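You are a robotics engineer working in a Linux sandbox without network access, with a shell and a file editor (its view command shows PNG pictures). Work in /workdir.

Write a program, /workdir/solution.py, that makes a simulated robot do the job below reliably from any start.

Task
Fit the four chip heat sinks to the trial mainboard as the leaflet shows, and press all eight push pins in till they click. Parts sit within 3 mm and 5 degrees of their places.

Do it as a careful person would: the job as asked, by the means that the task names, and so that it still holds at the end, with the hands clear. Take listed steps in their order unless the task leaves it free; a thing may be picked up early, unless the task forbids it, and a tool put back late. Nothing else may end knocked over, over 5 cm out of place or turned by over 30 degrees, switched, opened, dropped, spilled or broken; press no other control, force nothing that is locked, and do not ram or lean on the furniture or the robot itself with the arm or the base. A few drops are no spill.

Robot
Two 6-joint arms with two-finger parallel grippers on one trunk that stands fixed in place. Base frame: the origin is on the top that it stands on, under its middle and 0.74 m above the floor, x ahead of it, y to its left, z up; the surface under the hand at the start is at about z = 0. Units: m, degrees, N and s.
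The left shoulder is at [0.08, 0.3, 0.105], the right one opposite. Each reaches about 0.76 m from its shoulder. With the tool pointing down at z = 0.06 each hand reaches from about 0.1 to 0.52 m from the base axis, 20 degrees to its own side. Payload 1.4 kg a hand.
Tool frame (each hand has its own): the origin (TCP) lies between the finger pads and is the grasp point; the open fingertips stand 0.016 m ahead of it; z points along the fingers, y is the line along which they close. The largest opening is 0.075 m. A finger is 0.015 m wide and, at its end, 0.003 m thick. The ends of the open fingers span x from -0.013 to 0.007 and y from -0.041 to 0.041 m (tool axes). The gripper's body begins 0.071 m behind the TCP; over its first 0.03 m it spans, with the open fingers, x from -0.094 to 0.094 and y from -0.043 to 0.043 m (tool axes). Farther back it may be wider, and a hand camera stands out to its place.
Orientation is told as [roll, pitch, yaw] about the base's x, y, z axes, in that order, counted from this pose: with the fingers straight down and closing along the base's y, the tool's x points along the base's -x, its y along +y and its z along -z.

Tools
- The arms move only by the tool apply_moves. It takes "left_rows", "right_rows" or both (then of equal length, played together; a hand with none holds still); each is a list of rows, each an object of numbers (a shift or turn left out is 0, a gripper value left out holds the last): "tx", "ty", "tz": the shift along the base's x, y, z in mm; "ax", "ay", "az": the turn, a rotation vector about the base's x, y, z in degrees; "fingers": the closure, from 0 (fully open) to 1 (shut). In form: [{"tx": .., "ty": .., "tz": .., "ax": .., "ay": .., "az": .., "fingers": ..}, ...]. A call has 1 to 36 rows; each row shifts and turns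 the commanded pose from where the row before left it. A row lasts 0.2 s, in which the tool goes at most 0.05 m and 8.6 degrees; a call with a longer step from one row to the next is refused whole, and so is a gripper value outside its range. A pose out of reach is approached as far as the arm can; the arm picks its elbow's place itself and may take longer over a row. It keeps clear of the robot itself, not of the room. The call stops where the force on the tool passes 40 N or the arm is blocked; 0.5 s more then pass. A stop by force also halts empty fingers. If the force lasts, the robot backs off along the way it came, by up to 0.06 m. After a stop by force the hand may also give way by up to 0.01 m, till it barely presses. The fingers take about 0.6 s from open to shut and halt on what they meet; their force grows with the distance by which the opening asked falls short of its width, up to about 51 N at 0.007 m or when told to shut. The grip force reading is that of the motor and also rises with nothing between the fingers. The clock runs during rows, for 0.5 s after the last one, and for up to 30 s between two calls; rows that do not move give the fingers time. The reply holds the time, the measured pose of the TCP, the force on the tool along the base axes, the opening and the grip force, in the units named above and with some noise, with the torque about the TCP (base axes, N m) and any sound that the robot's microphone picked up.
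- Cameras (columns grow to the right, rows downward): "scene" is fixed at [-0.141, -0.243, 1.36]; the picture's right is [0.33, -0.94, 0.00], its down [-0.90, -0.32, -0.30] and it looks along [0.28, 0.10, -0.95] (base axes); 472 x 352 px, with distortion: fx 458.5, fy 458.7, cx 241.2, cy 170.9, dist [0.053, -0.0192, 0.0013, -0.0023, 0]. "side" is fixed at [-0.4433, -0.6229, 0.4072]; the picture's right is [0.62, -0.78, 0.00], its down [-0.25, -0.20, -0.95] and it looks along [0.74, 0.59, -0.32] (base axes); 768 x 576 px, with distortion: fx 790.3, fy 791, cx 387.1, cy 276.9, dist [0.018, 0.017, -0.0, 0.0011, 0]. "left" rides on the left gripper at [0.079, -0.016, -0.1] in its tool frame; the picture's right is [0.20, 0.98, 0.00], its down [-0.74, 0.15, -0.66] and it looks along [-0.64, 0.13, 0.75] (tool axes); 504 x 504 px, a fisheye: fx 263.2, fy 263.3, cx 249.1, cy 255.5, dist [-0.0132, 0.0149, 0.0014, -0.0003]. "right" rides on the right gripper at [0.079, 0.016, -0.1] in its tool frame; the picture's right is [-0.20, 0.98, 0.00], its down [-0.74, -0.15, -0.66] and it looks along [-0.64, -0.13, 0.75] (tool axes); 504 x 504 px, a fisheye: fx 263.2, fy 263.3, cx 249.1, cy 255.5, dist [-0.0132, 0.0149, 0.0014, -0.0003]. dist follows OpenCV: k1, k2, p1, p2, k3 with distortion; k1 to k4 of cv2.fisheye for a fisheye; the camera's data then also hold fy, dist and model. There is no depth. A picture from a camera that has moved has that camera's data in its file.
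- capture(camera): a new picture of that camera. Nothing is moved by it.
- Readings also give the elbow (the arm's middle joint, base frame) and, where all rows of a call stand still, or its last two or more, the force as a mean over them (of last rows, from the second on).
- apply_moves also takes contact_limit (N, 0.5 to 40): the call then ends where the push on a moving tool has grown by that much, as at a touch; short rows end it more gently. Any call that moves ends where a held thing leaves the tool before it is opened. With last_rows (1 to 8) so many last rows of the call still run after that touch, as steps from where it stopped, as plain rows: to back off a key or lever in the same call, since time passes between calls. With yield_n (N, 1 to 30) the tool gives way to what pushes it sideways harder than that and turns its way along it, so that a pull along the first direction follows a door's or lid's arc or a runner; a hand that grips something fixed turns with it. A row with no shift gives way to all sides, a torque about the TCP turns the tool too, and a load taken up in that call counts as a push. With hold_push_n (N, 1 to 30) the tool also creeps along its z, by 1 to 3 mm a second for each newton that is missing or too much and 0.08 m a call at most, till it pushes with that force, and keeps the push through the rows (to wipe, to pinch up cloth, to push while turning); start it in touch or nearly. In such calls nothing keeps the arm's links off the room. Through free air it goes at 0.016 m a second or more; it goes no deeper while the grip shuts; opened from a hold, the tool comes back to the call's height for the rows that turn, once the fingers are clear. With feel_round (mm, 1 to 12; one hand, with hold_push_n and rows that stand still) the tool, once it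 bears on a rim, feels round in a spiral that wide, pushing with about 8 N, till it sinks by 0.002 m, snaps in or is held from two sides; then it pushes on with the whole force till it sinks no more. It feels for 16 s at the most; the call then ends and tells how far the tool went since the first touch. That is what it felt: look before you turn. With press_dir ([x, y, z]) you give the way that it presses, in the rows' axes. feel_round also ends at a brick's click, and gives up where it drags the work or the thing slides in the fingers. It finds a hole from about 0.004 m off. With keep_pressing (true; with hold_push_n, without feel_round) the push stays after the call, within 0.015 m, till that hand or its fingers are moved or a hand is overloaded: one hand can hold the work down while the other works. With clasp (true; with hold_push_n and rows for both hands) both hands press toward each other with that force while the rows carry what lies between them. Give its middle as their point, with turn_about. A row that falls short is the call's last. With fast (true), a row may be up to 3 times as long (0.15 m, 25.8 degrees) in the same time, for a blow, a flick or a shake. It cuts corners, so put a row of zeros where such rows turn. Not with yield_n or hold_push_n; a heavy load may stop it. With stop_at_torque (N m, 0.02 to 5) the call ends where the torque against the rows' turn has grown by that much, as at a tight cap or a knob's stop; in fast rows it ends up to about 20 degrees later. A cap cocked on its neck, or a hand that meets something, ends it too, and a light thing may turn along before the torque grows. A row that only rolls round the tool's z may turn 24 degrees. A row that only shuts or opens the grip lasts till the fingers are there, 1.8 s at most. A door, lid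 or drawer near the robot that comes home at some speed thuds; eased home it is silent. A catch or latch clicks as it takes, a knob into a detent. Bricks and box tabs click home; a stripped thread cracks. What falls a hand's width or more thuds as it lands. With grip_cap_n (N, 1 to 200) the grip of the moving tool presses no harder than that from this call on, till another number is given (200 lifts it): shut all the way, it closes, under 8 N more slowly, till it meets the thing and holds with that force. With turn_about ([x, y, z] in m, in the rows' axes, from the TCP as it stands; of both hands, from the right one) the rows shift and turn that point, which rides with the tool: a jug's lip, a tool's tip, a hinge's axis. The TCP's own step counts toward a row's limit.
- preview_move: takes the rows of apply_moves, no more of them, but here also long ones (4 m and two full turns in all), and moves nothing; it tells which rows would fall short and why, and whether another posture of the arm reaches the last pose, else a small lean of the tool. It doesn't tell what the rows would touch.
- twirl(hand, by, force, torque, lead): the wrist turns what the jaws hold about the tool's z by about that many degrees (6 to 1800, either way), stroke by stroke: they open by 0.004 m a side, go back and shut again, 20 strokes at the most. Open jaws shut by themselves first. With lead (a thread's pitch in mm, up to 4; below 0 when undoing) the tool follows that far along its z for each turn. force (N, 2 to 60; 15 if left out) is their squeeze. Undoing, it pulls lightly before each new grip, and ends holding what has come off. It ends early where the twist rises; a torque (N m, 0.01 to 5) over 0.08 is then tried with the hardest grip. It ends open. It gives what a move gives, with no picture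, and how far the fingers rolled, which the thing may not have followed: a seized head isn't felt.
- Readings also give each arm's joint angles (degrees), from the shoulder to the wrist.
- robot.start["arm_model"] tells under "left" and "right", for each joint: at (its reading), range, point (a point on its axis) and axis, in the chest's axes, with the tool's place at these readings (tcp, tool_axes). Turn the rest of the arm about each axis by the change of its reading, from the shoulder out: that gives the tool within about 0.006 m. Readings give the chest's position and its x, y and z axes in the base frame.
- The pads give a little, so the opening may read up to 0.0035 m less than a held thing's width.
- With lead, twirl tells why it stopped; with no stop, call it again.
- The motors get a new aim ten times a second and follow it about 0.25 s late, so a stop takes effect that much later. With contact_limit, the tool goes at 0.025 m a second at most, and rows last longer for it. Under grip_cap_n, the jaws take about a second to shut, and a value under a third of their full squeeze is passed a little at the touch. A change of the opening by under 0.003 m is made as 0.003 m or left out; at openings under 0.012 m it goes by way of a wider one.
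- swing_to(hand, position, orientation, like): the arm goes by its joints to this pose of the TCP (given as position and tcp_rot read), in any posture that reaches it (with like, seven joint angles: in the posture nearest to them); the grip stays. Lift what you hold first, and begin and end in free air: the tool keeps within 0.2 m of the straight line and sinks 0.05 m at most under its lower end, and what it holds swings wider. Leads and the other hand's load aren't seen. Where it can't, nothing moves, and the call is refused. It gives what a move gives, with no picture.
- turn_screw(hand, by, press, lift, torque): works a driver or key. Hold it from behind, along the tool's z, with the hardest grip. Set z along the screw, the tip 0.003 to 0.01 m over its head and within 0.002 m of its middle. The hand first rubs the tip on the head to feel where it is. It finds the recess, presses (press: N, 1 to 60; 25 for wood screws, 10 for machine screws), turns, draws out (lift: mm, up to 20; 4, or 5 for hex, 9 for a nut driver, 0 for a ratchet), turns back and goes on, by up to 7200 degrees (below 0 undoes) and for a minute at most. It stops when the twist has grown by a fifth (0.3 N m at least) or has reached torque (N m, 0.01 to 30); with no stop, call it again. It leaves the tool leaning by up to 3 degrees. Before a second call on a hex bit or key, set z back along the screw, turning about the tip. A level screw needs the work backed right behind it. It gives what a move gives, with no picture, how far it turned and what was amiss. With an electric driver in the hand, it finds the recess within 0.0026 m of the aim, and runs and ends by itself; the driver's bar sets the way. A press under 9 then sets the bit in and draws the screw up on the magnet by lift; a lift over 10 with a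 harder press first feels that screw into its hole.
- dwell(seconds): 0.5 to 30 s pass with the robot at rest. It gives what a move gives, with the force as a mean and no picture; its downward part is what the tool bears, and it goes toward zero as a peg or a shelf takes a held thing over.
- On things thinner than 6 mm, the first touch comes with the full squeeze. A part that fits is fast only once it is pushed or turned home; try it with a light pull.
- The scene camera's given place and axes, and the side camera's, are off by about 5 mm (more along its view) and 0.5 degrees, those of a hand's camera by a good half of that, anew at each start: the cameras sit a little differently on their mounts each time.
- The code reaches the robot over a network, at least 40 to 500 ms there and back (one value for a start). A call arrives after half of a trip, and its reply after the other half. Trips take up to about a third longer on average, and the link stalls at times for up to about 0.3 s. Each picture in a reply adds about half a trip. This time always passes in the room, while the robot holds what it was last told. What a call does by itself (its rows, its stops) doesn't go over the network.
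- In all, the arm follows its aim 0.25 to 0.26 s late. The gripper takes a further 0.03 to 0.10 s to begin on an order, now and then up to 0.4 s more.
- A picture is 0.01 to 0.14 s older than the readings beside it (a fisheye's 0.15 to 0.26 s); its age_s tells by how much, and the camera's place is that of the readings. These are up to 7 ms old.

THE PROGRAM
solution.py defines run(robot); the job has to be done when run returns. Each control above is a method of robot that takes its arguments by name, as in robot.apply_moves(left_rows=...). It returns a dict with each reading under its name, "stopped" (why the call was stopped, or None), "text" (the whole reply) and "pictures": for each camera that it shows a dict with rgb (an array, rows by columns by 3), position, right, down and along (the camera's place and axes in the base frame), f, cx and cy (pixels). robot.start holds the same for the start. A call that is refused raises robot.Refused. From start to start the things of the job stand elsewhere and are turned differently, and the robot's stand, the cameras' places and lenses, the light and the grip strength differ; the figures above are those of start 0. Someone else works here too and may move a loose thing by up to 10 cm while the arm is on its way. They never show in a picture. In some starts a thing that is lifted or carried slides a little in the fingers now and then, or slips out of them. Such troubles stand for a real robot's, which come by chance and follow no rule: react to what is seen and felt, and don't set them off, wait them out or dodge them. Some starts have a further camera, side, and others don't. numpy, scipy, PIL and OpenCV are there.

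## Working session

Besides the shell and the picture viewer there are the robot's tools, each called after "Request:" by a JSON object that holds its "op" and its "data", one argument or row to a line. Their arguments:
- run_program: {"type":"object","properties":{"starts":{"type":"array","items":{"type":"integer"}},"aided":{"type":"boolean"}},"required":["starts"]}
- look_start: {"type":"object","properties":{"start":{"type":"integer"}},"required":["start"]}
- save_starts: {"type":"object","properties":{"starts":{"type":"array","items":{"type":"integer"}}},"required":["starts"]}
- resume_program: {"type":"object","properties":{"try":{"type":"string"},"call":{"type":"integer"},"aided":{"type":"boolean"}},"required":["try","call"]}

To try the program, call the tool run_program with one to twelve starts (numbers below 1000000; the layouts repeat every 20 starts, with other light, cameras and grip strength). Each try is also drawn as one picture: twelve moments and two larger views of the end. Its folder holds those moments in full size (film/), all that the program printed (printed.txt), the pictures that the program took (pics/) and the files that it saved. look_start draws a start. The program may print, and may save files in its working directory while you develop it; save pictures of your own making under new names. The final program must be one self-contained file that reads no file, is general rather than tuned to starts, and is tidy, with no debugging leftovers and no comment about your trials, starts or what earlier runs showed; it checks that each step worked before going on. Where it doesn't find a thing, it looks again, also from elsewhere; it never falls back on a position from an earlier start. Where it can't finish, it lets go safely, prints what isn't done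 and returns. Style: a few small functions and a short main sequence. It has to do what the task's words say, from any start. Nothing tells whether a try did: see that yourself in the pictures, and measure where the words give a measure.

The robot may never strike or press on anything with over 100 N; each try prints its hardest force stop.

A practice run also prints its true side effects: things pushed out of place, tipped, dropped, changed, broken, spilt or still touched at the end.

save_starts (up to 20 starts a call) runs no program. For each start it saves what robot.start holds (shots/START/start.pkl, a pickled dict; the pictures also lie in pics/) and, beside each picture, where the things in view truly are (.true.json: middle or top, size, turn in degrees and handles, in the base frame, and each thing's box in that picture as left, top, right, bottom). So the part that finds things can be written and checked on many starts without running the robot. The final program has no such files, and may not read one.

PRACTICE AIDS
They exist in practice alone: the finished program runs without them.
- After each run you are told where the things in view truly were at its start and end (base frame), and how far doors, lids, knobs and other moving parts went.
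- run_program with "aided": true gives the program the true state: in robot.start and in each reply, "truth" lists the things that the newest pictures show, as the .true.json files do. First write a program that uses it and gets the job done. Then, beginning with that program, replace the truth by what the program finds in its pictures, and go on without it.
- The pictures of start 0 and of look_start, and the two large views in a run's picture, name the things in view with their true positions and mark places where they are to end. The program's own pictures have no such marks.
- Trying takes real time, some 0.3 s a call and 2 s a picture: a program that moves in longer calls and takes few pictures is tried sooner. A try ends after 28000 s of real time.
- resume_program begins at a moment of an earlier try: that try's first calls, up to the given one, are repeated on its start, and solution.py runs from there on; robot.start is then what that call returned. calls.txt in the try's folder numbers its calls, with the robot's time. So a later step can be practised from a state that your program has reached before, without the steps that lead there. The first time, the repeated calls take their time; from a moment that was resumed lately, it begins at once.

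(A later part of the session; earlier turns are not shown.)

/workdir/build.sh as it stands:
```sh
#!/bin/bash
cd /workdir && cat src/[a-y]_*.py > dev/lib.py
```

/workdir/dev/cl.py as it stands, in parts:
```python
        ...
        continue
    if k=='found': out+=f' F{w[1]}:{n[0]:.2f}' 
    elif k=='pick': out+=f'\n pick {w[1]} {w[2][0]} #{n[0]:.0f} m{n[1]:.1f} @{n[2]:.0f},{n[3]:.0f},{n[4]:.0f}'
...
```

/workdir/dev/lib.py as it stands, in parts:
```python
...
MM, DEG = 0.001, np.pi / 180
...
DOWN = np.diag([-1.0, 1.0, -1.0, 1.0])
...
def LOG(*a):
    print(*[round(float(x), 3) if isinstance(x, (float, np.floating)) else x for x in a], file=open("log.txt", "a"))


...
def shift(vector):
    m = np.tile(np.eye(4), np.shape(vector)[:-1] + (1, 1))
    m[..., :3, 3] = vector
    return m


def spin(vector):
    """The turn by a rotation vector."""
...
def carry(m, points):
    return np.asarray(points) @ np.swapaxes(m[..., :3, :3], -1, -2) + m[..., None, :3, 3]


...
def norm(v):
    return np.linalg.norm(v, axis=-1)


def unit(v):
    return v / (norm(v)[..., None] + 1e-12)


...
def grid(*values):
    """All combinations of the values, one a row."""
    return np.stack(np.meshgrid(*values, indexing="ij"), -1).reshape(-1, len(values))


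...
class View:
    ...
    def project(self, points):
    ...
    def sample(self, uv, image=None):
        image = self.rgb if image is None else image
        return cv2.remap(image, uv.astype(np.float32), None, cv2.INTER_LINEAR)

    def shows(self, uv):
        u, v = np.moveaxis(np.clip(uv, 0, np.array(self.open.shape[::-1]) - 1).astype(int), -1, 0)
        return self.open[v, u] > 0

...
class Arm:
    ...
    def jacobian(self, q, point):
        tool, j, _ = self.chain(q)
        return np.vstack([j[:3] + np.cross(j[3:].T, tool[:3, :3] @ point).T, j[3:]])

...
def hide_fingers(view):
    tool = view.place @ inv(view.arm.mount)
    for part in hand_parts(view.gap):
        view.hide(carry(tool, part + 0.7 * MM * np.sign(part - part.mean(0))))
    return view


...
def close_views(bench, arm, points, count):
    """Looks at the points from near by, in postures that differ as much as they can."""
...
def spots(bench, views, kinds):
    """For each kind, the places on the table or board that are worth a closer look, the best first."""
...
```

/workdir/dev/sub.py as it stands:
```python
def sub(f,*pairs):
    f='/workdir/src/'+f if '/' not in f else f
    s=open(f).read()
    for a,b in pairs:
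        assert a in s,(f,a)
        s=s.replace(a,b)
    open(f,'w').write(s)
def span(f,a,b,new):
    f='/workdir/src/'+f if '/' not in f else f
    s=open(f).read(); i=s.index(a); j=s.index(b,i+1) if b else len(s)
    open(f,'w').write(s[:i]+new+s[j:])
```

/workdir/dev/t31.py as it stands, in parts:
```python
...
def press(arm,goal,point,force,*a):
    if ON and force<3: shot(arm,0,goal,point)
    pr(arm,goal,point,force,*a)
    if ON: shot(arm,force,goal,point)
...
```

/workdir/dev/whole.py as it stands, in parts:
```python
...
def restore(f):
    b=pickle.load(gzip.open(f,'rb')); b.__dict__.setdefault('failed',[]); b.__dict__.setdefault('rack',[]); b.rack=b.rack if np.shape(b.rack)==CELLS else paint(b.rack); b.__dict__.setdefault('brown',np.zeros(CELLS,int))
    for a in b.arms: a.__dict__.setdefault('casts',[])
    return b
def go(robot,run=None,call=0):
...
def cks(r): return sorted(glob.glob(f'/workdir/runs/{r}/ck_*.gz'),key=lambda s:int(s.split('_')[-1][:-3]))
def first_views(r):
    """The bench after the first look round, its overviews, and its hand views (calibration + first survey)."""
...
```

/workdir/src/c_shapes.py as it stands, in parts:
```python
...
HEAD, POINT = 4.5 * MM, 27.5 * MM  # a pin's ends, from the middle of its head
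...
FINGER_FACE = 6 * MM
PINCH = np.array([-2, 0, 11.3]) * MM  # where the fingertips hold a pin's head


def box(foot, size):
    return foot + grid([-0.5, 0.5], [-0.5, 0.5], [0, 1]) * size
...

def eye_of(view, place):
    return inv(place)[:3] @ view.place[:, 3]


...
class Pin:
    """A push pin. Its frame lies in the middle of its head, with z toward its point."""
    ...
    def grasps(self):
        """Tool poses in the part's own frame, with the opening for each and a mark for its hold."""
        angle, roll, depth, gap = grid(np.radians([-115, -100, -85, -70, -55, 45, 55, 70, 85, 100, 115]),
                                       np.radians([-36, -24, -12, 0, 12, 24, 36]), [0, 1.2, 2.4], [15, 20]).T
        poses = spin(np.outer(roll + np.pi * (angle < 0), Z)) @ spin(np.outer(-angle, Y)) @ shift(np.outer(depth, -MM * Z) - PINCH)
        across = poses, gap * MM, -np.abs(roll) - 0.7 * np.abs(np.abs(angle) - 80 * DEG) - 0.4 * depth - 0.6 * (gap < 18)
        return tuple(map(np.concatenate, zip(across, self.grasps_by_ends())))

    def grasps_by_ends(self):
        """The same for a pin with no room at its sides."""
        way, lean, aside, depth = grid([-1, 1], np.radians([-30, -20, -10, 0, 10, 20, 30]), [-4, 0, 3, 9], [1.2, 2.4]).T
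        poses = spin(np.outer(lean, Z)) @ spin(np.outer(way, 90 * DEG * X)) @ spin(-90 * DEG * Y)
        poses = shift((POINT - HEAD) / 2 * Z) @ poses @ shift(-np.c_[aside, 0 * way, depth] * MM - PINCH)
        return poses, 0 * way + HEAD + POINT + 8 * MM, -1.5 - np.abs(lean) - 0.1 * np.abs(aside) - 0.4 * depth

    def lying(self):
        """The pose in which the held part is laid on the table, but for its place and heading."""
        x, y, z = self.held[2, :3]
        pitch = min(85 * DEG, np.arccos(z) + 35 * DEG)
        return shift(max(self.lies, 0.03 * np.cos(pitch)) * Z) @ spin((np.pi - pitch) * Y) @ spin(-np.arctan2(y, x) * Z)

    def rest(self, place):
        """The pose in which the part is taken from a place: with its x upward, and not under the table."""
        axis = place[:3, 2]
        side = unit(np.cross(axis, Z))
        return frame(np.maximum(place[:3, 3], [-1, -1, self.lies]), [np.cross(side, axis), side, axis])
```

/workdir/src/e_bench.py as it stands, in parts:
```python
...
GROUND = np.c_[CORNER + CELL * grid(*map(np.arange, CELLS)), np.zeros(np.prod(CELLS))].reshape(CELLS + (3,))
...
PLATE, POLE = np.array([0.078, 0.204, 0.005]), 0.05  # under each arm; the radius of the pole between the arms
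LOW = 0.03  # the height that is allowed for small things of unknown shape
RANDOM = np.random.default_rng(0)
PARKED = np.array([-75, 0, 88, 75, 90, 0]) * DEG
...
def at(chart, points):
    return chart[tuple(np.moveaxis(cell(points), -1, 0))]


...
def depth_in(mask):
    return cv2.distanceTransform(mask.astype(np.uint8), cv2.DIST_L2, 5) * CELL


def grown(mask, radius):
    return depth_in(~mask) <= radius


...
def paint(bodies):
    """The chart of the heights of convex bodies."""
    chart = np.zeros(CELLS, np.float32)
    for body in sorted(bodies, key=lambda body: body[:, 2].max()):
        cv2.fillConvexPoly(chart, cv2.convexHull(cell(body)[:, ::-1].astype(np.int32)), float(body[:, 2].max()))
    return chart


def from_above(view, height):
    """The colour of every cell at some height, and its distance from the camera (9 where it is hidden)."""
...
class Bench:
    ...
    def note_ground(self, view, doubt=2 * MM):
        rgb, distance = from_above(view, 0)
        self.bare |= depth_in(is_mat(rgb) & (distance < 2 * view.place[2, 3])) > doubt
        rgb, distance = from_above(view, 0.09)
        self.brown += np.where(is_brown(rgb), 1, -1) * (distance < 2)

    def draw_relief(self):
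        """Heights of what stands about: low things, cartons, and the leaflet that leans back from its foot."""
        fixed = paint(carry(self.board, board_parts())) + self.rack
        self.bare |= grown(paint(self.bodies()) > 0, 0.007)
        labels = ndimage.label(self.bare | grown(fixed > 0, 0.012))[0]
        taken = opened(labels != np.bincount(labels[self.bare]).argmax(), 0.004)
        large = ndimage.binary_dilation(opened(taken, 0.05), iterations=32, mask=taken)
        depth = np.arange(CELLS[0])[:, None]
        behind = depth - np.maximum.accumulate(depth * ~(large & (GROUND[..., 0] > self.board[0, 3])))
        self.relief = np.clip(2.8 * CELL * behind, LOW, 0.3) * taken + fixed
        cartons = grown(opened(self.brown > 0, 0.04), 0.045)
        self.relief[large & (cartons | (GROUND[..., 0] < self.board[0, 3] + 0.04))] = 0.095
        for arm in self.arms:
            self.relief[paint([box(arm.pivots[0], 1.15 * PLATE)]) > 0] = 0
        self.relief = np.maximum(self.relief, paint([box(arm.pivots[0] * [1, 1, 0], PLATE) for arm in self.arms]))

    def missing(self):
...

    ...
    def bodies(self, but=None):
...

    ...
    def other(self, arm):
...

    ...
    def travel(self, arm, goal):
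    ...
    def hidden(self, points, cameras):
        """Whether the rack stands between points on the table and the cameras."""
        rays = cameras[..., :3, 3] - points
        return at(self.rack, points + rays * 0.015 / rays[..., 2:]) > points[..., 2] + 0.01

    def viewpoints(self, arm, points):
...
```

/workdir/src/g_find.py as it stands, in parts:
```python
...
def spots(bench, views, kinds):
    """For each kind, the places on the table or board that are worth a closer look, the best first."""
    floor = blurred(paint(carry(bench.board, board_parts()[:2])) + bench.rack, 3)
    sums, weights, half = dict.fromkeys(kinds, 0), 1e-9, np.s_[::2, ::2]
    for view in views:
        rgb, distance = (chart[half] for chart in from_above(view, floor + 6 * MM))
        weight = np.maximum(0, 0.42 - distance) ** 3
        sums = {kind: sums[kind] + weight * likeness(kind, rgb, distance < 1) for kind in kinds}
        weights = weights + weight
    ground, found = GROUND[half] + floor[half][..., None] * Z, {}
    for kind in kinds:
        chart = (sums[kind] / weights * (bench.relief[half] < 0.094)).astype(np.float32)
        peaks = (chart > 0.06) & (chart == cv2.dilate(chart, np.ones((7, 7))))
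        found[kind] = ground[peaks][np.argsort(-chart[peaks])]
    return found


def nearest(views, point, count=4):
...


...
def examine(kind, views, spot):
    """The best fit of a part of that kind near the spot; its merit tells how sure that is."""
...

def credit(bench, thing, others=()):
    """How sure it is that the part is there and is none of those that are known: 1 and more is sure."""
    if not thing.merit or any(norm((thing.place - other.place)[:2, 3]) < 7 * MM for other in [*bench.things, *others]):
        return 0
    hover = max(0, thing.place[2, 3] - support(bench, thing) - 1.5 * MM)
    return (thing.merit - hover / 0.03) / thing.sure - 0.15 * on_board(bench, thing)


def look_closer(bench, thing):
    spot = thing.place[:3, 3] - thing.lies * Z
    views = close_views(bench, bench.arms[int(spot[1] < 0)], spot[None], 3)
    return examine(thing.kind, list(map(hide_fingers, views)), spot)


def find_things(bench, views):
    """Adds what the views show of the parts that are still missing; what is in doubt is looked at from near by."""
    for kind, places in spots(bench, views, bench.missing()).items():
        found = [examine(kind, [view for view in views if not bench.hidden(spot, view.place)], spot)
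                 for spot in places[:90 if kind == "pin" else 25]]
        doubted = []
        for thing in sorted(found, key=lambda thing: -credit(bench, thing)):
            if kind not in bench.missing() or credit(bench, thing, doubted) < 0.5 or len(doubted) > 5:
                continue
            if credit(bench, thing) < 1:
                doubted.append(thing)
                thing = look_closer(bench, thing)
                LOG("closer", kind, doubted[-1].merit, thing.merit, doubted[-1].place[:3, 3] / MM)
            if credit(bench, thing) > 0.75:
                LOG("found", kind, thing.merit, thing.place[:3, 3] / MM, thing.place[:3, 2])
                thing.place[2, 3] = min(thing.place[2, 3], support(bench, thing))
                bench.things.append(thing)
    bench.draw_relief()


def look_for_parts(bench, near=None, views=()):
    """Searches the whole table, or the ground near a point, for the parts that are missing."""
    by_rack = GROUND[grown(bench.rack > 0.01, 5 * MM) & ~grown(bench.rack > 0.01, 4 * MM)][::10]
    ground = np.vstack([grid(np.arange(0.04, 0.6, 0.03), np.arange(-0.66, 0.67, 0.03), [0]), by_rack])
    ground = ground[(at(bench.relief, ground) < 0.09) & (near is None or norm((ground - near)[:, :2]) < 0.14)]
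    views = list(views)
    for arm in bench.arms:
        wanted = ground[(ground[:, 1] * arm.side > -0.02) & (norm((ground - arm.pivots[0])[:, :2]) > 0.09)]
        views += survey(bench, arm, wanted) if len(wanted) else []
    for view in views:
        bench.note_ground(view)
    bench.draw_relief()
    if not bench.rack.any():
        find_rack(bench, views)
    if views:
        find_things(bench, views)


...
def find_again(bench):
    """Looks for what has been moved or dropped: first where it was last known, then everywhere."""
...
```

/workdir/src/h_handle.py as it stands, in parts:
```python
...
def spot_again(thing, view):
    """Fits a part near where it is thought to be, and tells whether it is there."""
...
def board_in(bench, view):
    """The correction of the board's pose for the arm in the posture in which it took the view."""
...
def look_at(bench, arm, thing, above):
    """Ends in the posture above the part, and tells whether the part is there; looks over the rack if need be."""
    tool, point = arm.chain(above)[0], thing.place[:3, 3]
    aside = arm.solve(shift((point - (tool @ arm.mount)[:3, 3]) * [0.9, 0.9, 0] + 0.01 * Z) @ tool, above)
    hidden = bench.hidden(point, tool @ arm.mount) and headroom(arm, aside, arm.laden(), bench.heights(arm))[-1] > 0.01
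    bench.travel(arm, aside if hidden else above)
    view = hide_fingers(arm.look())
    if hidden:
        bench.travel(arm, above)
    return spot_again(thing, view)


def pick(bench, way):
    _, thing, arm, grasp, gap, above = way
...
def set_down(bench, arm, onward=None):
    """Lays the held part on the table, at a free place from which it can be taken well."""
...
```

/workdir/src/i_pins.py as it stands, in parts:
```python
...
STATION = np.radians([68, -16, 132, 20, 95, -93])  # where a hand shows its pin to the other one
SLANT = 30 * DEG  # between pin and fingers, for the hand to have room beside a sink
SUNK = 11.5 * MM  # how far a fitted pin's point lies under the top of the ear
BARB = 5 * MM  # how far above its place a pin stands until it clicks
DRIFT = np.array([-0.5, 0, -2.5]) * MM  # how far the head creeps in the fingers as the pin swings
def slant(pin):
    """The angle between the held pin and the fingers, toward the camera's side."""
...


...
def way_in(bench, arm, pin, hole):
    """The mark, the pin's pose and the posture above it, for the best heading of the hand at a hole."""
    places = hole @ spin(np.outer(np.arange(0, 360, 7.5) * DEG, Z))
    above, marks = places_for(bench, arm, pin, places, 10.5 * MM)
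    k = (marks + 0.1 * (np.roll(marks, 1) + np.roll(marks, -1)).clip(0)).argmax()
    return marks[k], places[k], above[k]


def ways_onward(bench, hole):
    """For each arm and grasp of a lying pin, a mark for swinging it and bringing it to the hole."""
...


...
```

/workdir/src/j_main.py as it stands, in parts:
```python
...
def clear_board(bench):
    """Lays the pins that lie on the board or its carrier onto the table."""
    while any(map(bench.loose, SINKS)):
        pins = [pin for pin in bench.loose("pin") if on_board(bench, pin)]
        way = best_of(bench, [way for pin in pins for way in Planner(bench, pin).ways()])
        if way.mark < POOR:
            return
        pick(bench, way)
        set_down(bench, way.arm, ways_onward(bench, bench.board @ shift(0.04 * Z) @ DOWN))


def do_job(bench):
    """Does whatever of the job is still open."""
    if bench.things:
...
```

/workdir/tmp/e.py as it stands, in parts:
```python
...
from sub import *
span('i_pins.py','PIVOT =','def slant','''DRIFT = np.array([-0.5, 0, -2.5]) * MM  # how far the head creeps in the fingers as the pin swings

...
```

```bash
cd /workdir && cat > dev/t32.py <<'E'
import sys; sys.path+=['/workdir/dev','/workdir']
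from whole import *
def load(r):
    f=open(f'/workdir/runs/{r}/press.pkl','rb'); out=[]
    try:
        while True: out.append(pickle.load(f))
    except EOFError: return out
if __name__=='__main__':
  for r in sys.argv[1:]:
    b=restore(cks(r)[0]); line=''
    for d in load(r):
        arm=b.arms[d['hand']=='right']; P=lambda m:carry(m,[d['point']])[0]
        rad=unit((d['tool'][:3,3]-arm.pivots[0])*[1,1,0]); R=np.array([rad,np.cross(Z,rad),Z])
        if d['tag']==0: base=P(d['true'])-P(d['tool']); c0=d['clicks']; print(f"--- {d['hand']} e{d['q'][2]/DEG:.0f}")
        J=arm.jacobian(d['q'],d['point'])[:3]; F=np.array(d['F'])
        mot=P(d['tool'])-P(d['goal']); defl=P(d['true'])-P(d['tool'])-base; model=J@(SAG*(J[2]*F[2]))
        print(d['tag'],f"{d['share']:.2f}",'true',(R@(mot+defl)/MM).round(1),'defl',(R@defl/MM).round(1),'model',(R@model/MM).round(1),'F',(R@F).round(),'*'*(d['clicks']-c0))
E
python dev/t32.py 061_start56
```

```text
--- left e129
0 0.57 true [ 0.9 -0.2  6.6] defl [0. 0. 0.] model [ 0.8 -0.   0.8] F [-3.  1.  2.] 
2 0.54 true [ 2.9 -0.1  6.4] defl [0.9 0.6 0.5] model [ 3.5 -0.   3.4] F [-0.  1.  8.] 
--- left e130
0 0.53 true [-0.1 -0.   5.1] defl [0. 0. 0.] model [ 0.5 -0.   0.5] F [-3. -0.  1.] 
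2 0.56 true [2.4 0.2 1.6] defl [3.2 0.4 0.7] model [ 3.3 -0.   3.2] F [ 1. -0.  8.] 
7 0.67 true [ 3.1  0.6 -0. ] defl [4.6 1.2 1.1] model [ 4.7 -0.   4.5] F [-1. -1. 11.] 
11 0.66 true [ 2.2  0.2 -2.7] defl [5.8 0.6 2.8] model [ 4.2 -0.   3.9] F [ 1. -1. 10.] *
--- left e116
0 0.49 true [ 0.1 -0.   4.9] defl [0. 0. 0.] model [-0.3 -0.  -0.3] F [-3.  1. -1.] 
2 0.45 true [-0.3  0.1  1.6] defl [0.2 0.1 0.4] model [2.2 0.  2.1] F [-0. -1.  6.] 
7 0.44 true [-0.   0.3  0.1] defl [1.3 1.  1.5] model [4.2 0.  4.1] F [ 1. -1. 11.] 
11 0.63 true [ 2.6  2.7 -5. ] defl [5.4 4.  1.5] model [3.8 0.  3.5] F [ 1. -1. 10.] *
--- left e142
0 0.78 true [-0.4  0.   4.9] defl [0. 0. 0.] model [ 0.4 -0.   0.4] F [-3. -0.  1.] 
2 0.75 true [0.3 0.3 3.4] defl [1.1 0.4 0. ] model [ 2.8 -0.   2.7] F [-0.  2.  7.] 
7 0.67 true [-1.8 -0.9  2.6] defl [0.5 0.5 2.4] model [ 4.1 -0.   3.9] F [ 0.  1. 10.] 
11 0.63 true [-3.7 -1.5 -1.1] defl [ 0.8 -0.4  3.8] model [ 4.1 -0.   3.8] F [-0. -0. 10.] *
--- left e132
0 0.86 true [ 1.8 -0.3  4.6] defl [0. 0. 0.] model [ 0.3 -0.   0.2] F [-3.  1.  1.] 
2 0.86 true [ 1.9 -0.2  2.9] defl [ 0.7 -0.   0.3] model [ 1.9 -0.   1.7] F [ 2. -2.  5.] 
7 0.76 true [ 1.7  1.  -0.2] defl [1.4 2.1 0.8] model [ 3.7 -0.   3.3] F [-2.  0. 10.] 
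11 0.66 true [ 1.8  0.5 -1.1] defl [2.7 2.2 1.7] model [ 5.4 -0.1  4.7] F [-0. -0. 14.] 
15 0.65 true [ 2.1 -0.4 -4.7] defl [4.6 1.5 2.1] model [ 5.9 -0.1  5.1] F [ 2. -0. 16.] *
--- right e34
0 0.67 true [0.2 0.1 4.2] defl [0. 0. 0.] model [0.7 0.  1.3] F [ 4. -1.  3.] 
2 0.66 true [0.2 0.1 3.4] defl [0.4 0.1 0.3] model [1.3 0.  2.3] F [ 5. -0.  5.] 
7 0.62 true [0.2 0.1 0.2] defl [ 1.  -0.3  1.8] model [1.8 0.  3.1] F [-6. -1.  6.] 
11 0.56 true [ 1.2 -1.4 -4.6] defl [ 3.6 -1.7  2.9] model [3.  0.1 5. ] F [-5.  1. 10.] *
--- right e68
0 0.82 true [ 0.3 -0.   6.4] defl [0. 0. 0.] model [0.1 0.  0.1] F [-2. -1.  0.] 
2 0.86 true [ 0.2 -0.2  1.9] defl [ 0.4 -0.2  0.9] model [2.1 0.2 2.9] F [ 4. -0.  6.] 
7 0.82 true [ 0.1 -0.2  0.7] defl [1.3 0.  2.5] model [2.9 0.2 3.9] F [-3. -0.  9.] 
11 0.79 true [-0.1 -0.4 -3.7] defl [2.4 0.3 2.4] model [3.8 0.3 5. ] F [-1.  1. 12.] *
--- left e125
0 0.84 true [0.2 0.  5.1] defl [0. 0. 0.] model [ 0.6 -0.   0.5] F [-2. -1.  2.] 
2 0.77 true [ 0.3 -0.   3.4] defl [0.4 0.5 0.5] model [ 1.5 -0.   1.3] F [1. 1. 4.] 
7 0.75 true [ 0.2 -0.3  0.7] defl [ 1.2 -0.   1.5] model [ 3.3 -0.1  2.9] F [-0. -0.  9.] 
11 0.74 true [ 0.2  0.2 -0.5] defl [1.9 0.9 1.6] model [ 4.4 -0.1  3.8] F [-2.  0. 12.] 
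15 0.77 true [ 0.5 -1.7 -2.8] defl [ 4.6 -1.1  3.8] model [ 5.4 -0.2  4.5] F [ 1. -1. 15.] *
--- right e77
0 0.82 true [ 0.2 -0.1  6.6] defl [0. 0. 0.] model [0.2 0.  0.3] F [-2.  1.  1.] 
2 0.83 true [-0.2 -0.6  1.9] defl [-0.1 -0.3  0.6] model [1.8 0.3 2.2] F [ 3. -1.  6.] 
7 0.85 true [ 0.1 -0.7  1. ] defl [1.  0.1 1.7] model [3.1 0.5 3.9] F [ 2. -1. 11.] 
11 0.82 true [-0.2 -0.9 -0. ] defl [ 1.5 -0.4  2.3] model [4.1 0.7 5.1] F [ 2. -2. 15.] 
15 0.75 true [-0.3 -1.  -3.5] defl [ 2.  -0.3  2.5] model [5.  0.8 6.2] F [ 2. -1. 18.] *
```

```bash
cd /workdir && cat > dev/t33.py <<'E'
import sys; sys.path+=['/workdir/dev','/workdir']
from whole import *
def white(views,place):
    pts=carry(place,np.array([[0,0,-3],[0,0,0],[0,0,3]])*MM); out=[]
    for v in views:
        uv=v.project(pts)
        if v.shows(uv).all():
            c=v.sample(uv[None])[0]; out.append((np.ptp(c,axis=1)<0.25*c.max(1)).all() and c.min()>70)
    return np.mean(out),len(out)
for r in sys.argv[1:]:
    b,ov,vs=first_views(r)
    H=[b.board@shift(seat+s*hole+(CHIP_TOP+POINT-SUNK)*Z)@DOWN for seat,hole,_ in SINKS.values() for s in (1,-1)]
    print(r,*['%.2f/%d'%white(vs,h) for h in H])
E
python dev/t33.py 060_start5{4,5,6,7} 057_start5{0,1,2,3} 055_start4{6,7,8,9}
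```

```text
060_start54 0.09/22 0.15/27 0.24/25 0.14/21 0.14/22 0.08/24 0.23/22 0.14/22
060_start55 0.08/25 0.08/26 0.12/25 0.09/22 0.09/23 0.24/25 0.26/23 0.29/21
060_start56 0.12/26 0.15/26 0.04/25 0.09/23 0.26/23 0.22/23 0.17/24 0.17/24
060_start57 0.12/25 0.23/30 1.00/27 0.08/25 0.16/25 0.22/27 0.24/25 0.15/27
057_start50 0.05/21 0.22/23 0.08/24 0.04/23 0.11/19 0.17/24 0.13/23 0.10/20
057_start51 0.13/23 0.19/27 0.08/26 0.00/22 0.13/23 0.33/27 0.22/27 0.12/25
057_start52 0.15/20 0.04/25 0.21/24 0.18/22 0.22/23 0.14/22 0.35/20 0.12/17
057_start53 0.00/23 0.07/27 0.23/26 0.12/24 0.08/25 0.21/29 0.31/26 0.12/24
055_start46 0.06/18 0.10/21 0.14/22 0.16/19 0.14/21 0.24/21 0.20/25 0.24/21
055_start47 0.08/25 0.21/24 0.19/26 0.14/22 0.12/24 0.17/24 0.08/24 0.22/23
055_start48 0.17/24 0.08/25 0.21/24 0.10/20 0.16/25 0.19/26 0.25/24 0.19/21
055_start49 0.07/27 0.04/27 0.23/26 0.05/20 0.31/26 0.07/28 0.21/28 0.32/19
```

```bash
cd /workdir && python - <<'E'
import sys; sys.path.insert(0,'dev')
from sub import *
sub('c_shapes.py',
("PINCH = np.array([-2, 0, 11.3]) * MM  # where the fingertips hold a pin's head\n",
 "PINCH = np.array([-2, 0, 11.3]) * MM  # where the fingertips hold a pin's head\nSLANT = 30 * DEG  # between an upright pin and the fingers, for the hand to have room beside a sink\nSUNK = 11.5 * MM  # how far a fitted pin's point lies under the top of the ear\n"),
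("        return tuple(map(np.concatenate, zip(across, self.grasps_by_ends())))\n",
 "        return tuple(map(np.concatenate, zip(across, self.grasps_by_ends(), self.grasps_upright())))\n"),
('''- 0.1 * np.abs(aside) - 0.4 * depth

''','''- 0.1 * np.abs(aside) - 0.4 * depth

    def grasps_upright(self):
        """The same for a pin that stands in a hole."""
        heading = np.arange(0, 360, 15) * DEG
        return spin(np.outer(heading, Z)) @ spin(-SLANT * Y) @ shift(-PINCH), 0 * heading + 20 * MM, 0 * heading

'''),
('''        axis = place[:3, 2]
        side = unit(np.cross(axis, Z))
''','''        if head_up(place):
            return place
        axis = place[:3, 2]
        side = unit(np.cross(axis, Z))
'''),
('''def eye_of(view, place):''','''def head_up(place):
    """Whether it is the pose of a pin that stands on its point."""
    return place[2, 2] < -0.9


def eye_of(view, place):'''))
sub('i_pins.py',("SLANT = 30 * DEG  # between pin and fingers, for the hand to have room beside a sink\nSUNK = 11.5 * MM  # how far a fitted pin's point lies under the top of the ear\n",""),
("    k = (marks + 0.1 * (np.roll(marks, 1) + np.roll(marks, -1)).clip(0)).argmax()","    k = RANDOM.normal(marks + 0.1 * (np.roll(marks, 1) + np.roll(marks, -1)).clip(0), 0.04).argmax()"))
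sub('e_bench.py',
("        self.bare |= grown(paint(self.bodies()) > 0, 0.007)\n","        self.bare |= grown(paint(self.bodies()) > 0, np.where(self.relief > TALL, 0.003, 0.007))\n"),
("iterations=32","iterations=36"),
("LOW = 0.03  # the height that is allowed for small things of unknown shape\n","LOW, TALL = 0.03, 0.09  # the height that is allowed for small things of unknown shape; that of a carton\n"),
("self.board[0, 3] + 0.04))] = 0.095","self.board[0, 3] + 0.04))] = TALL + 5 * MM"),
('''        """Whether the rack stands between points on the table and the cameras."""
        rays = cameras[..., :3, 3] - points
        return at(self.rack, points + rays * 0.015 / rays[..., 2:]) > points[..., 2] + 0.01
''','''        """Whether the rack or a carton stands between points on the table and the cameras."""
        rays = cameras[..., :3, 3] - points
        low, high = (points + rays * height / rays[..., 2:] for height in (0.015, TALL - 0.01))
        return (at(self.rack, low) > points[..., 2] + 0.01) | (at(self.relief, high) > TALL)
'''))
sub('g_find.py',
("    ground, found = GROUND[half] + floor[half][..., None] * Z, {}\n","    ground, free, found = GROUND[half] + floor[half][..., None] * Z, depth_in(bench.relief > TALL)[half] < 0.02, {}\n"),
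("(sums[kind] / weights * (bench.relief[half] < 0.094))","(sums[kind] / weights * free)"),
('''def look_closer(bench, thing):
    spot = thing.place[:3, 3] - thing.lies * Z
    views = close_views(bench, bench.arms[int(spot[1] < 0)], spot[None], 3)
    return examine(thing.kind, list(map(hide_fingers, views)), spot)
''','''def look_closer(bench, point, count):
    return [hide_fingers(view) for view in close_views(bench, bench.arms[int(point[1] < 0)], point[None], count)]


def whiteness(views, point):
    """The share of the views that show something as white and as tall as a pin's head at the point."""
    head = point + np.outer([-3 * MM, 0, 3 * MM], Z)
    colours = [view.sample(view.project(head[None])) for view in nearest(views, point, 12)]
    return np.mean([(np.ptp(rgb, axis=-1) < 0.25 * rgb.max(-1)).all() and rgb.min() > 60 for rgb in colours] or [0])


def find_standing(bench, views):
    """Adds the pins that stand in holes where a sink has yet to go."""
    fitted = [thing.kind for thing in bench.things if thing.fitted]
    for sink in (Sink(kind) for kind in SINKS if kind not in fitted):
        for hole in sink.holes:
            pin = Pin(bench.board @ sink.seat @ shift(hole + (POINT - SUNK) * Z) @ DOWN)
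            head, pin.merit = pin.place[:3, 3], whiteness(views, pin.place[:3, 3])
            if "pin" in bench.missing() and pin.merit > 0.7 and is_new(pin, bench.things) and whiteness(look_closer(bench, head, 5), head) == 1:
                LOG("found standing", pin.merit, head / MM)
                bench.things.append(pin)
'''),
('''def credit(bench, thing, others=()):
    """How sure it is that the part is there and is none of those that are known: 1 and more is sure."""
    if not thing.merit or any(norm((thing.place - other.place)[:2, 3]) < 7 * MM for other in [*bench.things, *others]):
        return 0
''','''def is_new(thing, known):
    return all(norm((thing.place - other.place)[:2, 3]) > 7 * MM for other in known)


def credit(bench, thing):
    """How sure it is that the part is there and is none of those that are known: 1 and more is sure."""
    if not thing.merit or not is_new(thing, bench.things):
        return 0
'''),
("credit(bench, thing, doubted) < 0.5 or len(doubted) > 5:","credit(bench, thing) < 0.5 or not is_new(thing, doubted) or len(doubted) > 5:"),
("                thing = look_closer(bench, thing)\n","                spot = thing.place[:3, 3] - thing.lies * Z\n                thing = examine(kind, look_closer(bench, spot, 3), spot)\n"),
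('''    by_rack = GROUND[grown(bench.rack > 0.01, 5 * MM) & ~grown(bench.rack > 0.01, 4 * MM)][::10]
    ground = np.vstack([grid(np.arange(0.04, 0.6, 0.03), np.arange(-0.66, 0.67, 0.03), [0]), by_rack])
    ground = ground[(at(bench.relief, ground) < 0.09) & (near is None or norm((ground - near)[:, :2]) < 0.14)]
''','''    walls = (bench.rack > 0.01) | (bench.relief > TALL)
    ground = np.vstack([GROUND[::30, ::30][~walls[::30, ::30]], GROUND[grown(walls, 5 * MM) & ~grown(walls, 4 * MM)][::13]])
    ground = ground[(np.abs(ground - 0.32 * X) < [0.28, 0.67, 1]).all(1) & (near is None or norm((ground - near)[:, :2]) < 0.14)]
'''),
("    if views:\n        find_things(bench, views)","    if views:\n        find_standing(bench, views)\n        find_things(bench, views)"))
sub('h_handle.py',
('''looks over the rack if need be."""''','''looks over a wall if need be."""'''),
("* [0.9, 0.9, 0] + 0.01 * Z)","* [1.1, 1.1, 0] + 0.01 * Z)"),
('''        bench.travel(arm, above)
    return spot_again(thing, view)
''','''        bench.travel(arm, above)
    if head_up(thing.place):
        thing.place = board_in(bench, view) @ thing.place
    return head_up(thing.place) or spot_again(thing, view)
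'''))
sub('j_main.py',('''"""Lays the pins that lie on the board or its carrier onto the table."""''','''"""Lays the pins that lie or stand on the board or its carrier onto the table."""'''),
('''        set_down(bench, way.arm, ways_onward(bench, bench.board @ shift(0.04 * Z) @ DOWN))
''','''        set_down(bench, way.arm, ways_onward(bench, bench.board @ shift(0.04 * Z) @ DOWN))
        if slant(way.thing) < SLANT + 5 * DEG:  # held like this, it topples when it is let go
            bench.last_place = bench.things.pop().place[:3, 3]
            find_again(bench)
'''))
E
./build.sh; sed -i "s/if k=='found': out+=f' F{w\[1\]}:{n\[0\]:.2f}' /if k=='found': out+=f' F{w[1][:2]}:{n[0]:.2f}'/" dev/cl.py; cp dev/sol_whole.py solution.py; grep -n "0\.095\|0\.09\b" src/*.py | cut -c1-160
```

```text
src/d_arm.py:67:                            (tool @ [-0.044, 0, -0.09, 1])[..., :3]], -2)
src/e_bench.py:8:LOW, TALL = 0.03, 0.09  # the height that is allowed for small things of unknown shape; that of a carton
src/e_bench.py:77:        self.relief = np.clip(2.7 * (GROUND[..., 0] - 0.45), 0.095, 0.3)
src/e_bench.py:87:        rgb, distance = from_above(view, 0.09)
src/e_bench.py:120:        links = cell(np.vstack([pivots, carry(tool, [-0.094 * X, 0.09 * X])]))[:, ::-1].astype(np.int32)
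src/f_calibrate.py:76:        own = close_views(bench, arm, carry(bench.board, grid([-0.06, 0, 0.06], [-0.09, 0, 0.09], [CHIP_TOP])), 10)
src/g_find.py:165:        wanted = ground[(ground[:, 1] * arm.side > -0.02) & (norm((ground - arm.pivots[0])[:, :2]) > 0.09)]
```

```bash
cd /workdir && python - <<'E'
import sys; sys.path.insert(0,'dev')
from sub import *
sub('j_main.py',("if slant(way.thing) < SLANT + 5 * DEG:  # held like this, it topples when it is let go","if way.thing.held[2, 2] > 0.8:  # held along the fingers, it topples when it is let go"))
sub('e_bench.py',("from_above(view, 0.09)","from_above(view, TALL)"))
E
./build.sh; python - <<'E'
import sys; sys.path+=['/workdir/dev','/workdir']
from whole import *
lib.LOG=lambda *a: print(*[np.round(x,2) if not isinstance(x,str) else x for x in a])
b,ov,vs=first_views('060_start55')
b.things=[]; b.bare[:]=False; b.brown[:]=0; b.relief=np.clip(2.7 * (GROUND[..., 0] - 0.45), 0.095, 0.3)
for v in ov: b.note_ground(v,8*MM)
for v in vs: b.note_ground(v)
b.draw_relief()
lib.look_closer=lambda bench,p,n: (print('closer',p),vs)[1]
t=time.time(); find_standing(b,vs); find_things(b,vs); print(time.time()-t); b.draw_relief()
im=(np.sqrt(np.clip(b.relief/0.12,0,1))*255).astype(np.uint8); im=cv2.cvtColor(im,cv2.COLOR_GRAY2BGR); im[paint(b.bodies())>0]=(0,0,255)
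cv2.imwrite('o.png',im[100:750,100:1500][::-1,::-1])
E
```

```text
found pin 0.96 [474.58 -84.99   5.36] [-0.46  0.88 -0.09]
found pin 0.91 [482.21  23.16   6.52] [ 0.78  0.62 -0.07]
found pin 0.91 [ 444.31 -250.69    5.37] [ 0.88  0.47 -0.07]
found pin 0.88 [ 157.75 -158.23    6.46] [ 0.75 -0.65 -0.11]
found pin 0.88 [ 272.03 -321.25    6.08] [-0.99 -0.04 -0.09]
found pin 0.85 [ 408.08 -343.41    6.13] [ 0.81 -0.59 -0.08]
closer [ 0.32 -0.46  0.  ]
closer pin 0.6 0.59 [ 315.49 -455.81    7.13]
found pin 0.59 [ 315.44 -455.71    7.22] [ 0.99 -0.03 -0.1 ]
found black 0.8 [490.85 304.62  -0.1 ] [-0.01 -0.    1.  ]
found gold 0.75 [179.46 326.53   1.31] [0.   0.01 1.  ]
found blue 0.37 [201.24 190.7    0.09] [ 0.01 -0.    1.  ]
found silver 0.51 [337.19 147.54   1.05] [0. 0. 1.]
24.810559034347534
```

View /workdir/o.png

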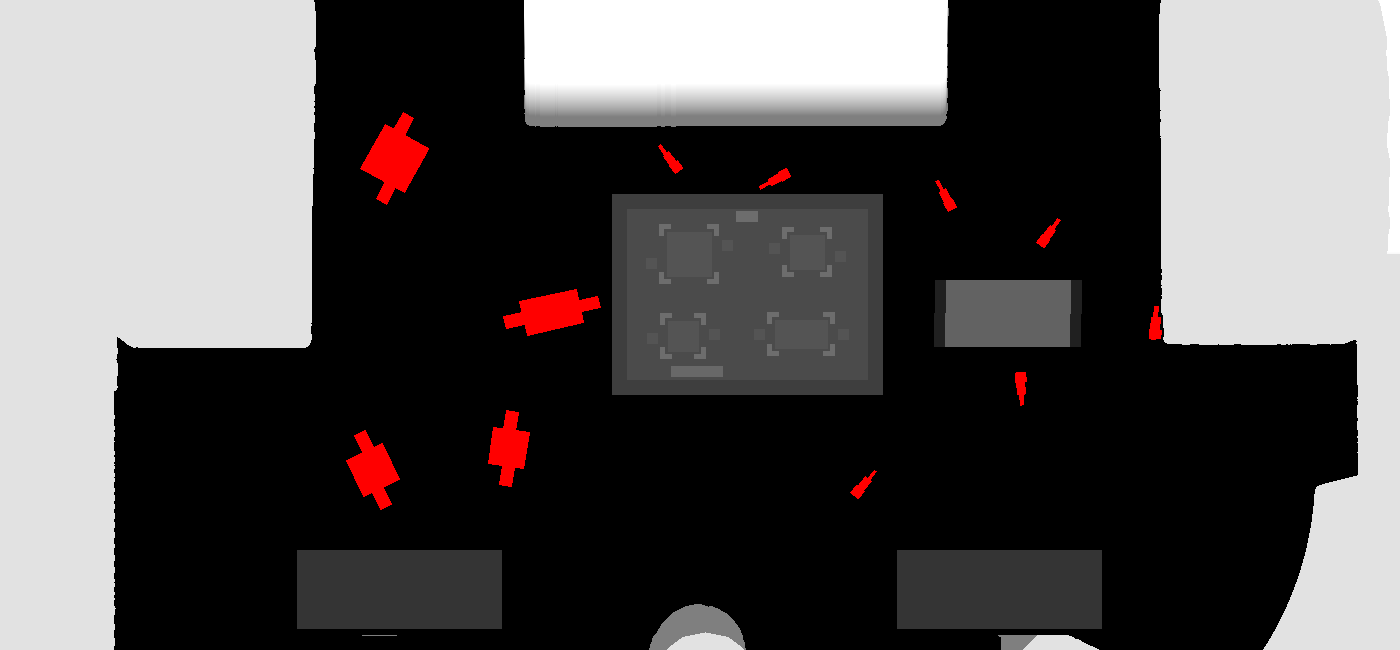

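```bash
cd /workdir && grep found runs/060_start55/log.txt | head -7; python - <<'E'
import sys; sys.path+=['/workdir/dev','/workdir']
from whole import *
b,ov,vs=first_views('060_start55'); b.things=[]
S=spots(b,vs,['pin'])['pin']; d=norm((S-[0.27,0.041,0])[:,:2]); print(len(S),[(k,(S[k]/MM).round()) for k in np.flatnonzero(d<0.025)])
for k in np.flatnonzero(d<0.025)[:3]:
    for i in range(4):
        t=examine('pin',vs,S[k]); print(k,round(t.merit,2),(t.place[:3,3]/MM).round(),t.place[:3,2].round(2),round(credit(b,t),2))
E
```

```text
found pin 0.928 [474.61 -84.98   5.38] [-0.47  0.88 -0.08]
found pin 0.927 [482.23  23.14   6.61] [ 0.78  0.62 -0.07]
found pin 0.911 [ 444.3  -250.66    5.37] [ 0.88  0.47 -0.08]
found pin 0.894 [ 157.75 -158.22    6.4 ] [ 0.75 -0.65 -0.11]
found pin 0.882 [ 272.03 -321.31    6.06] [-1.   -0.04 -0.09]
found pin 0.859 [ 408.06 -343.41    6.17] [ 0.8  -0.59 -0.09]
found pin 0.829 [254.    41.39  11.91] [0.99 0.15 0.07]
409 [(np.int64(80), array([292.,  34.,  11.])), (np.int64(113), array([252.,  40.,   1.])), (np.int64(126), array([276.,  44.,  11.])), (np.int64(190), array([262.,  60.,   7.]))]
80 0.18 [296.  36.  15.] [-0.87 -0.49  0.06] 0.11
80 0.18 [294.  35.  13.] [ 0.69  0.72 -0.07] 0.11
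80 0.16 [295.  35.  12.] [0.73 0.67 0.12] 0.07
80 0.15 [296.  36.  16.] [-0.88 -0.47  0.01] 0.05
113 0.82 [254.  41.  12.] [0.99 0.15 0.08] 1.0
113 0.83 [254.  41.  12.] [0.99 0.15 0.07] 1.0
113 0.82 [254.  41.  12.] [0.99 0.15 0.08] 0.99
113 0.82 [254.  41.  12.] [0.99 0.15 0.07] 0.99
126 0.07 [275.  41.  12.] [-0.95 -0.01  0.31] -0.05
126 0.0 [277.  41.  11.] [-0.09 -1.    0.03] 0
126 0.09 [274.  45.   5.] [-0.94 -0.04  0.34] -0.02
126 0.06 [275.  42.  11.] [-0.99  0.1   0.05] -0.06
```

```bash
cd /workdir && cat > dev/t34.py <<'E'
import sys; sys.path+=['/workdir/dev','/workdir']
from whole import *
for r in sys.argv[1:]:
    b,ov,vs=first_views(r); 
    heads=[t.place[:3,3] for t in b.things if t.kind=='pin']; b.things=[]
    S=spots(b,vs,['pin'])['pin']; L=carry(inv(b.board),S)
    onb=(np.abs(L[:,:2])<CARRIER_SIZE/2+0.005).all(1); tall=at(b.relief,S)>0.029; rack=at(b.rack,S)>0
    ranks=sorted(int(np.flatnonzero(norm((S-h)[:,:2])<0.006)[0]) if (norm((S-h)[:,:2])<0.006).any() else 999 for h in heads)
    print(r,len(S),'top150: board',onb[:150].sum(),'tall',tall[:150].sum(),'rack',rack[:150].sum(),'ranks',ranks[-4:])
E
python dev/t34.py 060_start5{4,5,6,7} 057_start5{0,1,2,3} 055_start4{6,7,8,9}
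```

```text
060_start54 401 top150: board 63 tall 37 rack 1 ranks [8, 41, 43, 72]
060_start55 409 top150: board 51 tall 44 rack 0 ranks [10, 15, 30, 113]
060_start56 394 top150: board 55 tall 45 rack 0 ranks [12, 14, 15, 26]
060_start57 364 top150: board 68 tall 44 rack 0 ranks [7, 13, 15, 18]
057_start50 395 top150: board 56 tall 42 rack 0 ranks [8, 9, 12, 13]
057_start51 425 top150: board 53 tall 47 rack 0 ranks [20, 33, 92, 98]
057_start52 434 top150: board 51 tall 37 rack 1 ranks [22, 32, 41, 42]
057_start53 408 top150: board 49 tall 50 rack 1 ranks [27, 30, 32, 34]
055_start46 382 top150: board 66 tall 31 rack 1 ranks [13, 15, 17, 21]
055_start47 394 top150: board 60 tall 34 rack 0 ranks [14, 15, 35, 36]
055_start48 386 top150: board 76 tall 32 rack 1 ranks [9, 13, 21, 24]
055_start49 401 top150: board 55 tall 47 rack 0 ranks [11, 13, 14, 16]
```

```bash
cd /workdir && sed -i 's/places\[:90 if kind == "pin" else 25\]/places[:200 if kind == "pin" else 35]/' src/g_find.py && ./build.sh
```

```text
(no output)
```

Request:
{"op": "run_program", "data": {
  "starts": [55,57,58,59],
  "aided": true
}}

```text
start 55: the program ran to its end; ended at 1601 s after 848 calls; force stops 0; side effects: none; picture: runs/062_start55/film.png
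truly, at the start (base frame, m): chip heat sink middle [0.495, 0.302, 0.013], turned -29.0 degrees; chip heat sink middle [0.185, 0.324, 0.009], turned 25.0 degrees; chip heat sink middle [0.207, 0.188, 0.012], turned -8.0 degrees; chip heat sink middle [0.343, 0.145, 0.008], turned -78.0 degrees; push pin middle [0.27, 0.041, 0.012], turned 106.0 degrees; push pin middle [0.421, -0.352, 0.004], turned -109.0 degrees; push pin middle [0.458, -0.248, 0.004], turned -46.0 degrees; push pin middle [0.331, -0.459, 0.004], turned 84.0 degrees; push pin middle [0.495, 0.028, 0.004], turned 39.0 degrees; push pin middle [0.474, -0.078, 0.004], turned 11.0 degrees; push pin middle [0.171, -0.167, 0.004], turned -114.0 degrees; push pin middle [0.266, -0.323, 0.004], turned -104.0 degrees; carton middle [0.48, 0.475, 0.045], turned 0.0 degrees; carton middle [0.48, -0.555, 0.045], turned 0.0 degrees; trial mainboard leaflet middle [0.624, -0.04, 0.133], turned -90.0 degrees; carton middle [0.48, 0.705, 0.045], turned 0.0 degrees
truly, at the end (base frame, m): chip heat sink middle [0.4, 0.008, 0.026], turned -90.0 degrees; chip heat sink middle [0.402, -0.11, 0.022], turned 90.0 degrees; chip heat sink middle [0.318, 0.014, 0.025], turned 90.0 degrees; chip heat sink middle [0.32, -0.104, 0.021], turned -90.0 degrees; push pin middle [0.409, -0.03, 0.021], turned -158.0 degrees; push pin middle [0.406, -0.077, 0.021], turned 75.0 degrees; push pin middle [0.32, -0.062, 0.021], turned 75.0 degrees; push pin middle [0.32, -0.146, 0.021], turned -15.0 degrees; push pin middle [0.316, 0.045, 0.021], turned 74.0 degrees; push pin middle [0.398, -0.143, 0.021], turned 113.0 degrees; push pin middle [0.391, 0.046, 0.021], turned 157.0 degrees; push pin middle [0.32, -0.017, 0.021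], turned -75.0 degrees; carton middle [0.48, -0.555, 0.045], turned 0.0 degrees; carton middle [0.48, 0.475, 0.045], turned 0.0 degrees; carton middle [0.48, 0.705, 0.045], turned 0.0 degrees
0 troubles; All four sinks are seated and all eight pins have clicked.

start 57: the program ran to its end; ended at 1648 s after 864 calls; force stops 0; side effects: none; picture: runs/062_start57/film.png
truly, at the start (base frame, m): chip heat sink middle [0.124, 0.049, 0.013], turned 100.0 degrees; chip heat sink middle [0.4, 0.175, 0.009], turned 167.0 degrees; chip heat sink middle [0.194, 0.194, 0.012], turned -48.0 degrees; chip heat sink middle [0.341, 0.312, 0.008], turned 121.0 degrees; push pin middle [0.361, -0.176, 0.004], turned -171.0 degrees; push pin middle [0.448, -0.068, 0.004], turned -108.0 degrees; push pin middle [0.358, -0.307, 0.004], turned 123.0 degrees; push pin middle [0.313, -0.03, 0.015], turned 24.0 degrees; push pin middle [0.415, -0.176, 0.004], turned -7.0 degrees; push pin middle [0.051, -0.147, 0.004], turned -169.0 degrees; push pin middle [0.356, -0.027, 0.018], turned -137.0 degrees; push pin middle [0.175, -0.174, 0.004], turned -12.0 degrees; carton middle [0.43, -0.505, 0.045], turned 0.0 degrees; carton middle [0.43, 0.525, 0.045], turned 0.0 degrees; trial mainboard leaflet middle [0.578, 0.003, 0.133], turned -90.0 degrees
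truly, at the end (base frame, m): chip heat sink middle [0.35, 0.058, 0.026], turned 90.0 degrees; chip heat sink middle [0.352, -0.06, 0.022], turned 90.0 degrees; chip heat sink middle [0.268, 0.064, 0.025], turned -90.0 degrees; chip heat sink middle [0.27, -0.054, 0.021], turned 90.0 degrees; push pin middle [0.27, 0.033, 0.021], turned -75.0 degrees; push pin middle [0.27, -0.012, 0.021], turned 105.0 degrees; push pin middle [0.356, -0.027, 0.021], turned 126.0 degrees; push pin middle [0.266, 0.095, 0.021], turned 128.0 degrees; push pin middle [0.348, -0.093, 0.021], turned 173.0 degrees; push pin middle [0.27, -0.096, 0.021], turned -75.0 degrees; push pin middle [0.359, 0.02, 0.021], turned -128.0 degrees; push pin middle [0.341, 0.096, 0.021], turned -172.0 degrees; carton middle [0.43, 0.525, 0.045], turned 0.0 degrees; carton middle [0.43, -0.505, 0.045], turned 0.0 degrees; carton middle [0.43, 0.755, 0.045], turned 0.0 degrees
0 troubles; All four sinks are seated and all eight pins have clicked.

start 58: the program ran to its end; ended at 1986 s after 947 calls; force stops 0; side effects: none; picture: runs/062_start58/film.png
truly, at the start (base frame, m): chip heat sink middle [0.43, 0.225, 0.013], turned -19.0 degrees; chip heat sink middle [0.359, 0.373, 0.009], turned 109.0 degrees; chip heat sink middle [0.274, 0.392, 0.012], turned -90.0 degrees; chip heat sink middle [0.251, 0.227, 0.008], turned 135.0 degrees; push pin middle [0.416, -0.204, 0.004], turned 87.0 degrees; push pin middle [0.481, 0.071, 0.004], turned -66.0 degrees; push pin middle [0.501, 0.016, 0.004], turned -54.0 degrees; push pin middle [0.479, -0.012, 0.004], turned -124.0 degrees; push pin middle [0.268, 0.09, 0.011], turned 142.0 degrees; push pin middle [0.203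, -0.109, 0.004], turned -177.0 degrees; push pin middle [0.429, -0.272, 0.004], turned -37.0 degrees; push pin middle [0.351, -0.299, 0.004], turned -2.0 degrees; carton middle [0.48, -0.455, 0.045], turned 0.0 degrees; carton middle [0.48, 0.575, 0.045], turned 0.0 degrees; trial mainboard leaflet middle [0.624, 0.06, 0.133], turned -90.0 degrees
truly, at the end (base frame, m): chip heat sink middle [0.4, 0.108, 0.026], turned -90.0 degrees; chip heat sink middle [0.402, -0.01, 0.022], turned -90.0 degrees; chip heat sink middle [0.318, 0.114, 0.025], turned -90.0 degrees; chip heat sink middle [0.32, -0.004, 0.021], turned 90.0 degrees; push pin middle [0.409, 0.07, 0.021], turned -164.0 degrees; push pin middle [0.32, 0.038, 0.021], turned 142.0 degrees; push pin middle [0.32, 0.083, 0.021], turned -158.0 degrees; push pin middle [0.406, 0.023, 0.021], turned -135.0 degrees; push pin middle [0.316, 0.145, 0.021], turned -143.0 degrees; push pin middle [0.391, 0.146, 0.021], turned 157.0 degrees; push pin middle [0.398, -0.043, 0.021], turned 172.0 degrees; push pin middle [0.32, -0.046, 0.021], turned -23.0 degrees; carton middle [0.48, 0.575, 0.045], turned 0.0 degrees; carton middle [0.48, -0.455, 0.045], turned 0.0 degrees; carton middle [0.48, 0.805, 0.045], turned 0.0 degrees
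2 troubles; All four sinks are seated and all eight pins have clicked.

start 59: the program ran to its end; ended at 1124 s after 601 calls; force stops 0; side effects: pp pin4 is still touched; picture: runs/062_start59/film.png
truly, at the start (base frame, m): chip heat sink middle [0.399, 0.158, 0.013], turned -64.0 degrees; chip heat sink middle [0.346, 0.283, 0.009], turned -132.0 degrees; chip heat sink middle [0.151, 0.088, 0.012], turned -22.0 degrees; chip heat sink middle [0.248, 0.183, 0.008], turned 12.0 degrees; push pin middle [0.476, -0.222, 0.004], turned 179.0 degrees; push pin middle [0.396, 0.377, 0.004], turned -86.0 degrees; push pin middle [0.435, -0.323, 0.004], turned -46.0 degrees; push pin middle [0.157, -0.213, 0.004], turned -12.0 degrees; push pin middle [0.218, -0.209, 0.004], turned -50.0 degrees; push pin middle [0.308, -0.417, 0.004], turned -67.0 degrees; push pin middle [0.306, -0.175, 0.011], turned -179.0 degrees; push pin middle [0.432, -0.232, 0.004], turned -31.0 degrees; carton middle [0.48, 0.475, 0.045], turned 0.0 degrees; carton middle [0.48, -0.555, 0.045], turned 0.0 degrees; trial mainboard leaflet middle [0.624, -0.04, 0.133], turned -90.0 degrees; carton middle [0.48, 0.705, 0.045], turned 0.0 degrees
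truly, at the end (base frame, m): chip heat sink middle [0.4, 0.008, 0.026], turned -90.0 degrees; chip heat sink middle [0.402, -0.11, 0.022], turned 90.0 degrees; chip heat sink middle [0.318, 0.014, 0.025], turned 90.0 degrees; chip heat sink middle [0.32, -0.104, 0.021], turned -90.0 degrees; push pin middle [0.391, 0.046, 0.021], turned -173.0 degrees; push pin middle [0.396, 0.377, 0.004], turned -86.0 degrees; push pin middle [0.435, -0.323, 0.004], turned -46.0 degrees; push pin middle [0.157, -0.213, 0.004], turned -12.0 degrees; push pin middle [0.204, 0.091, 0.013], turned 168.0 degrees; push pin middle [0.308, -0.417, 0.004], turned -67.0 degrees; push pin middle [0.409, -0.03, 0.021], turned 173.0 degrees; push pin middle [0.432, -0.232, 0.004], turned -31.0 degrees; carton middle [0.48, -0.555, 0.045], turned 0.0 degrees; trial mainboard leaflet middle [0.624, -0.04, 0.133], turned -90.0 degrees
5 troubles; Not fitted: 6 of the pins
```

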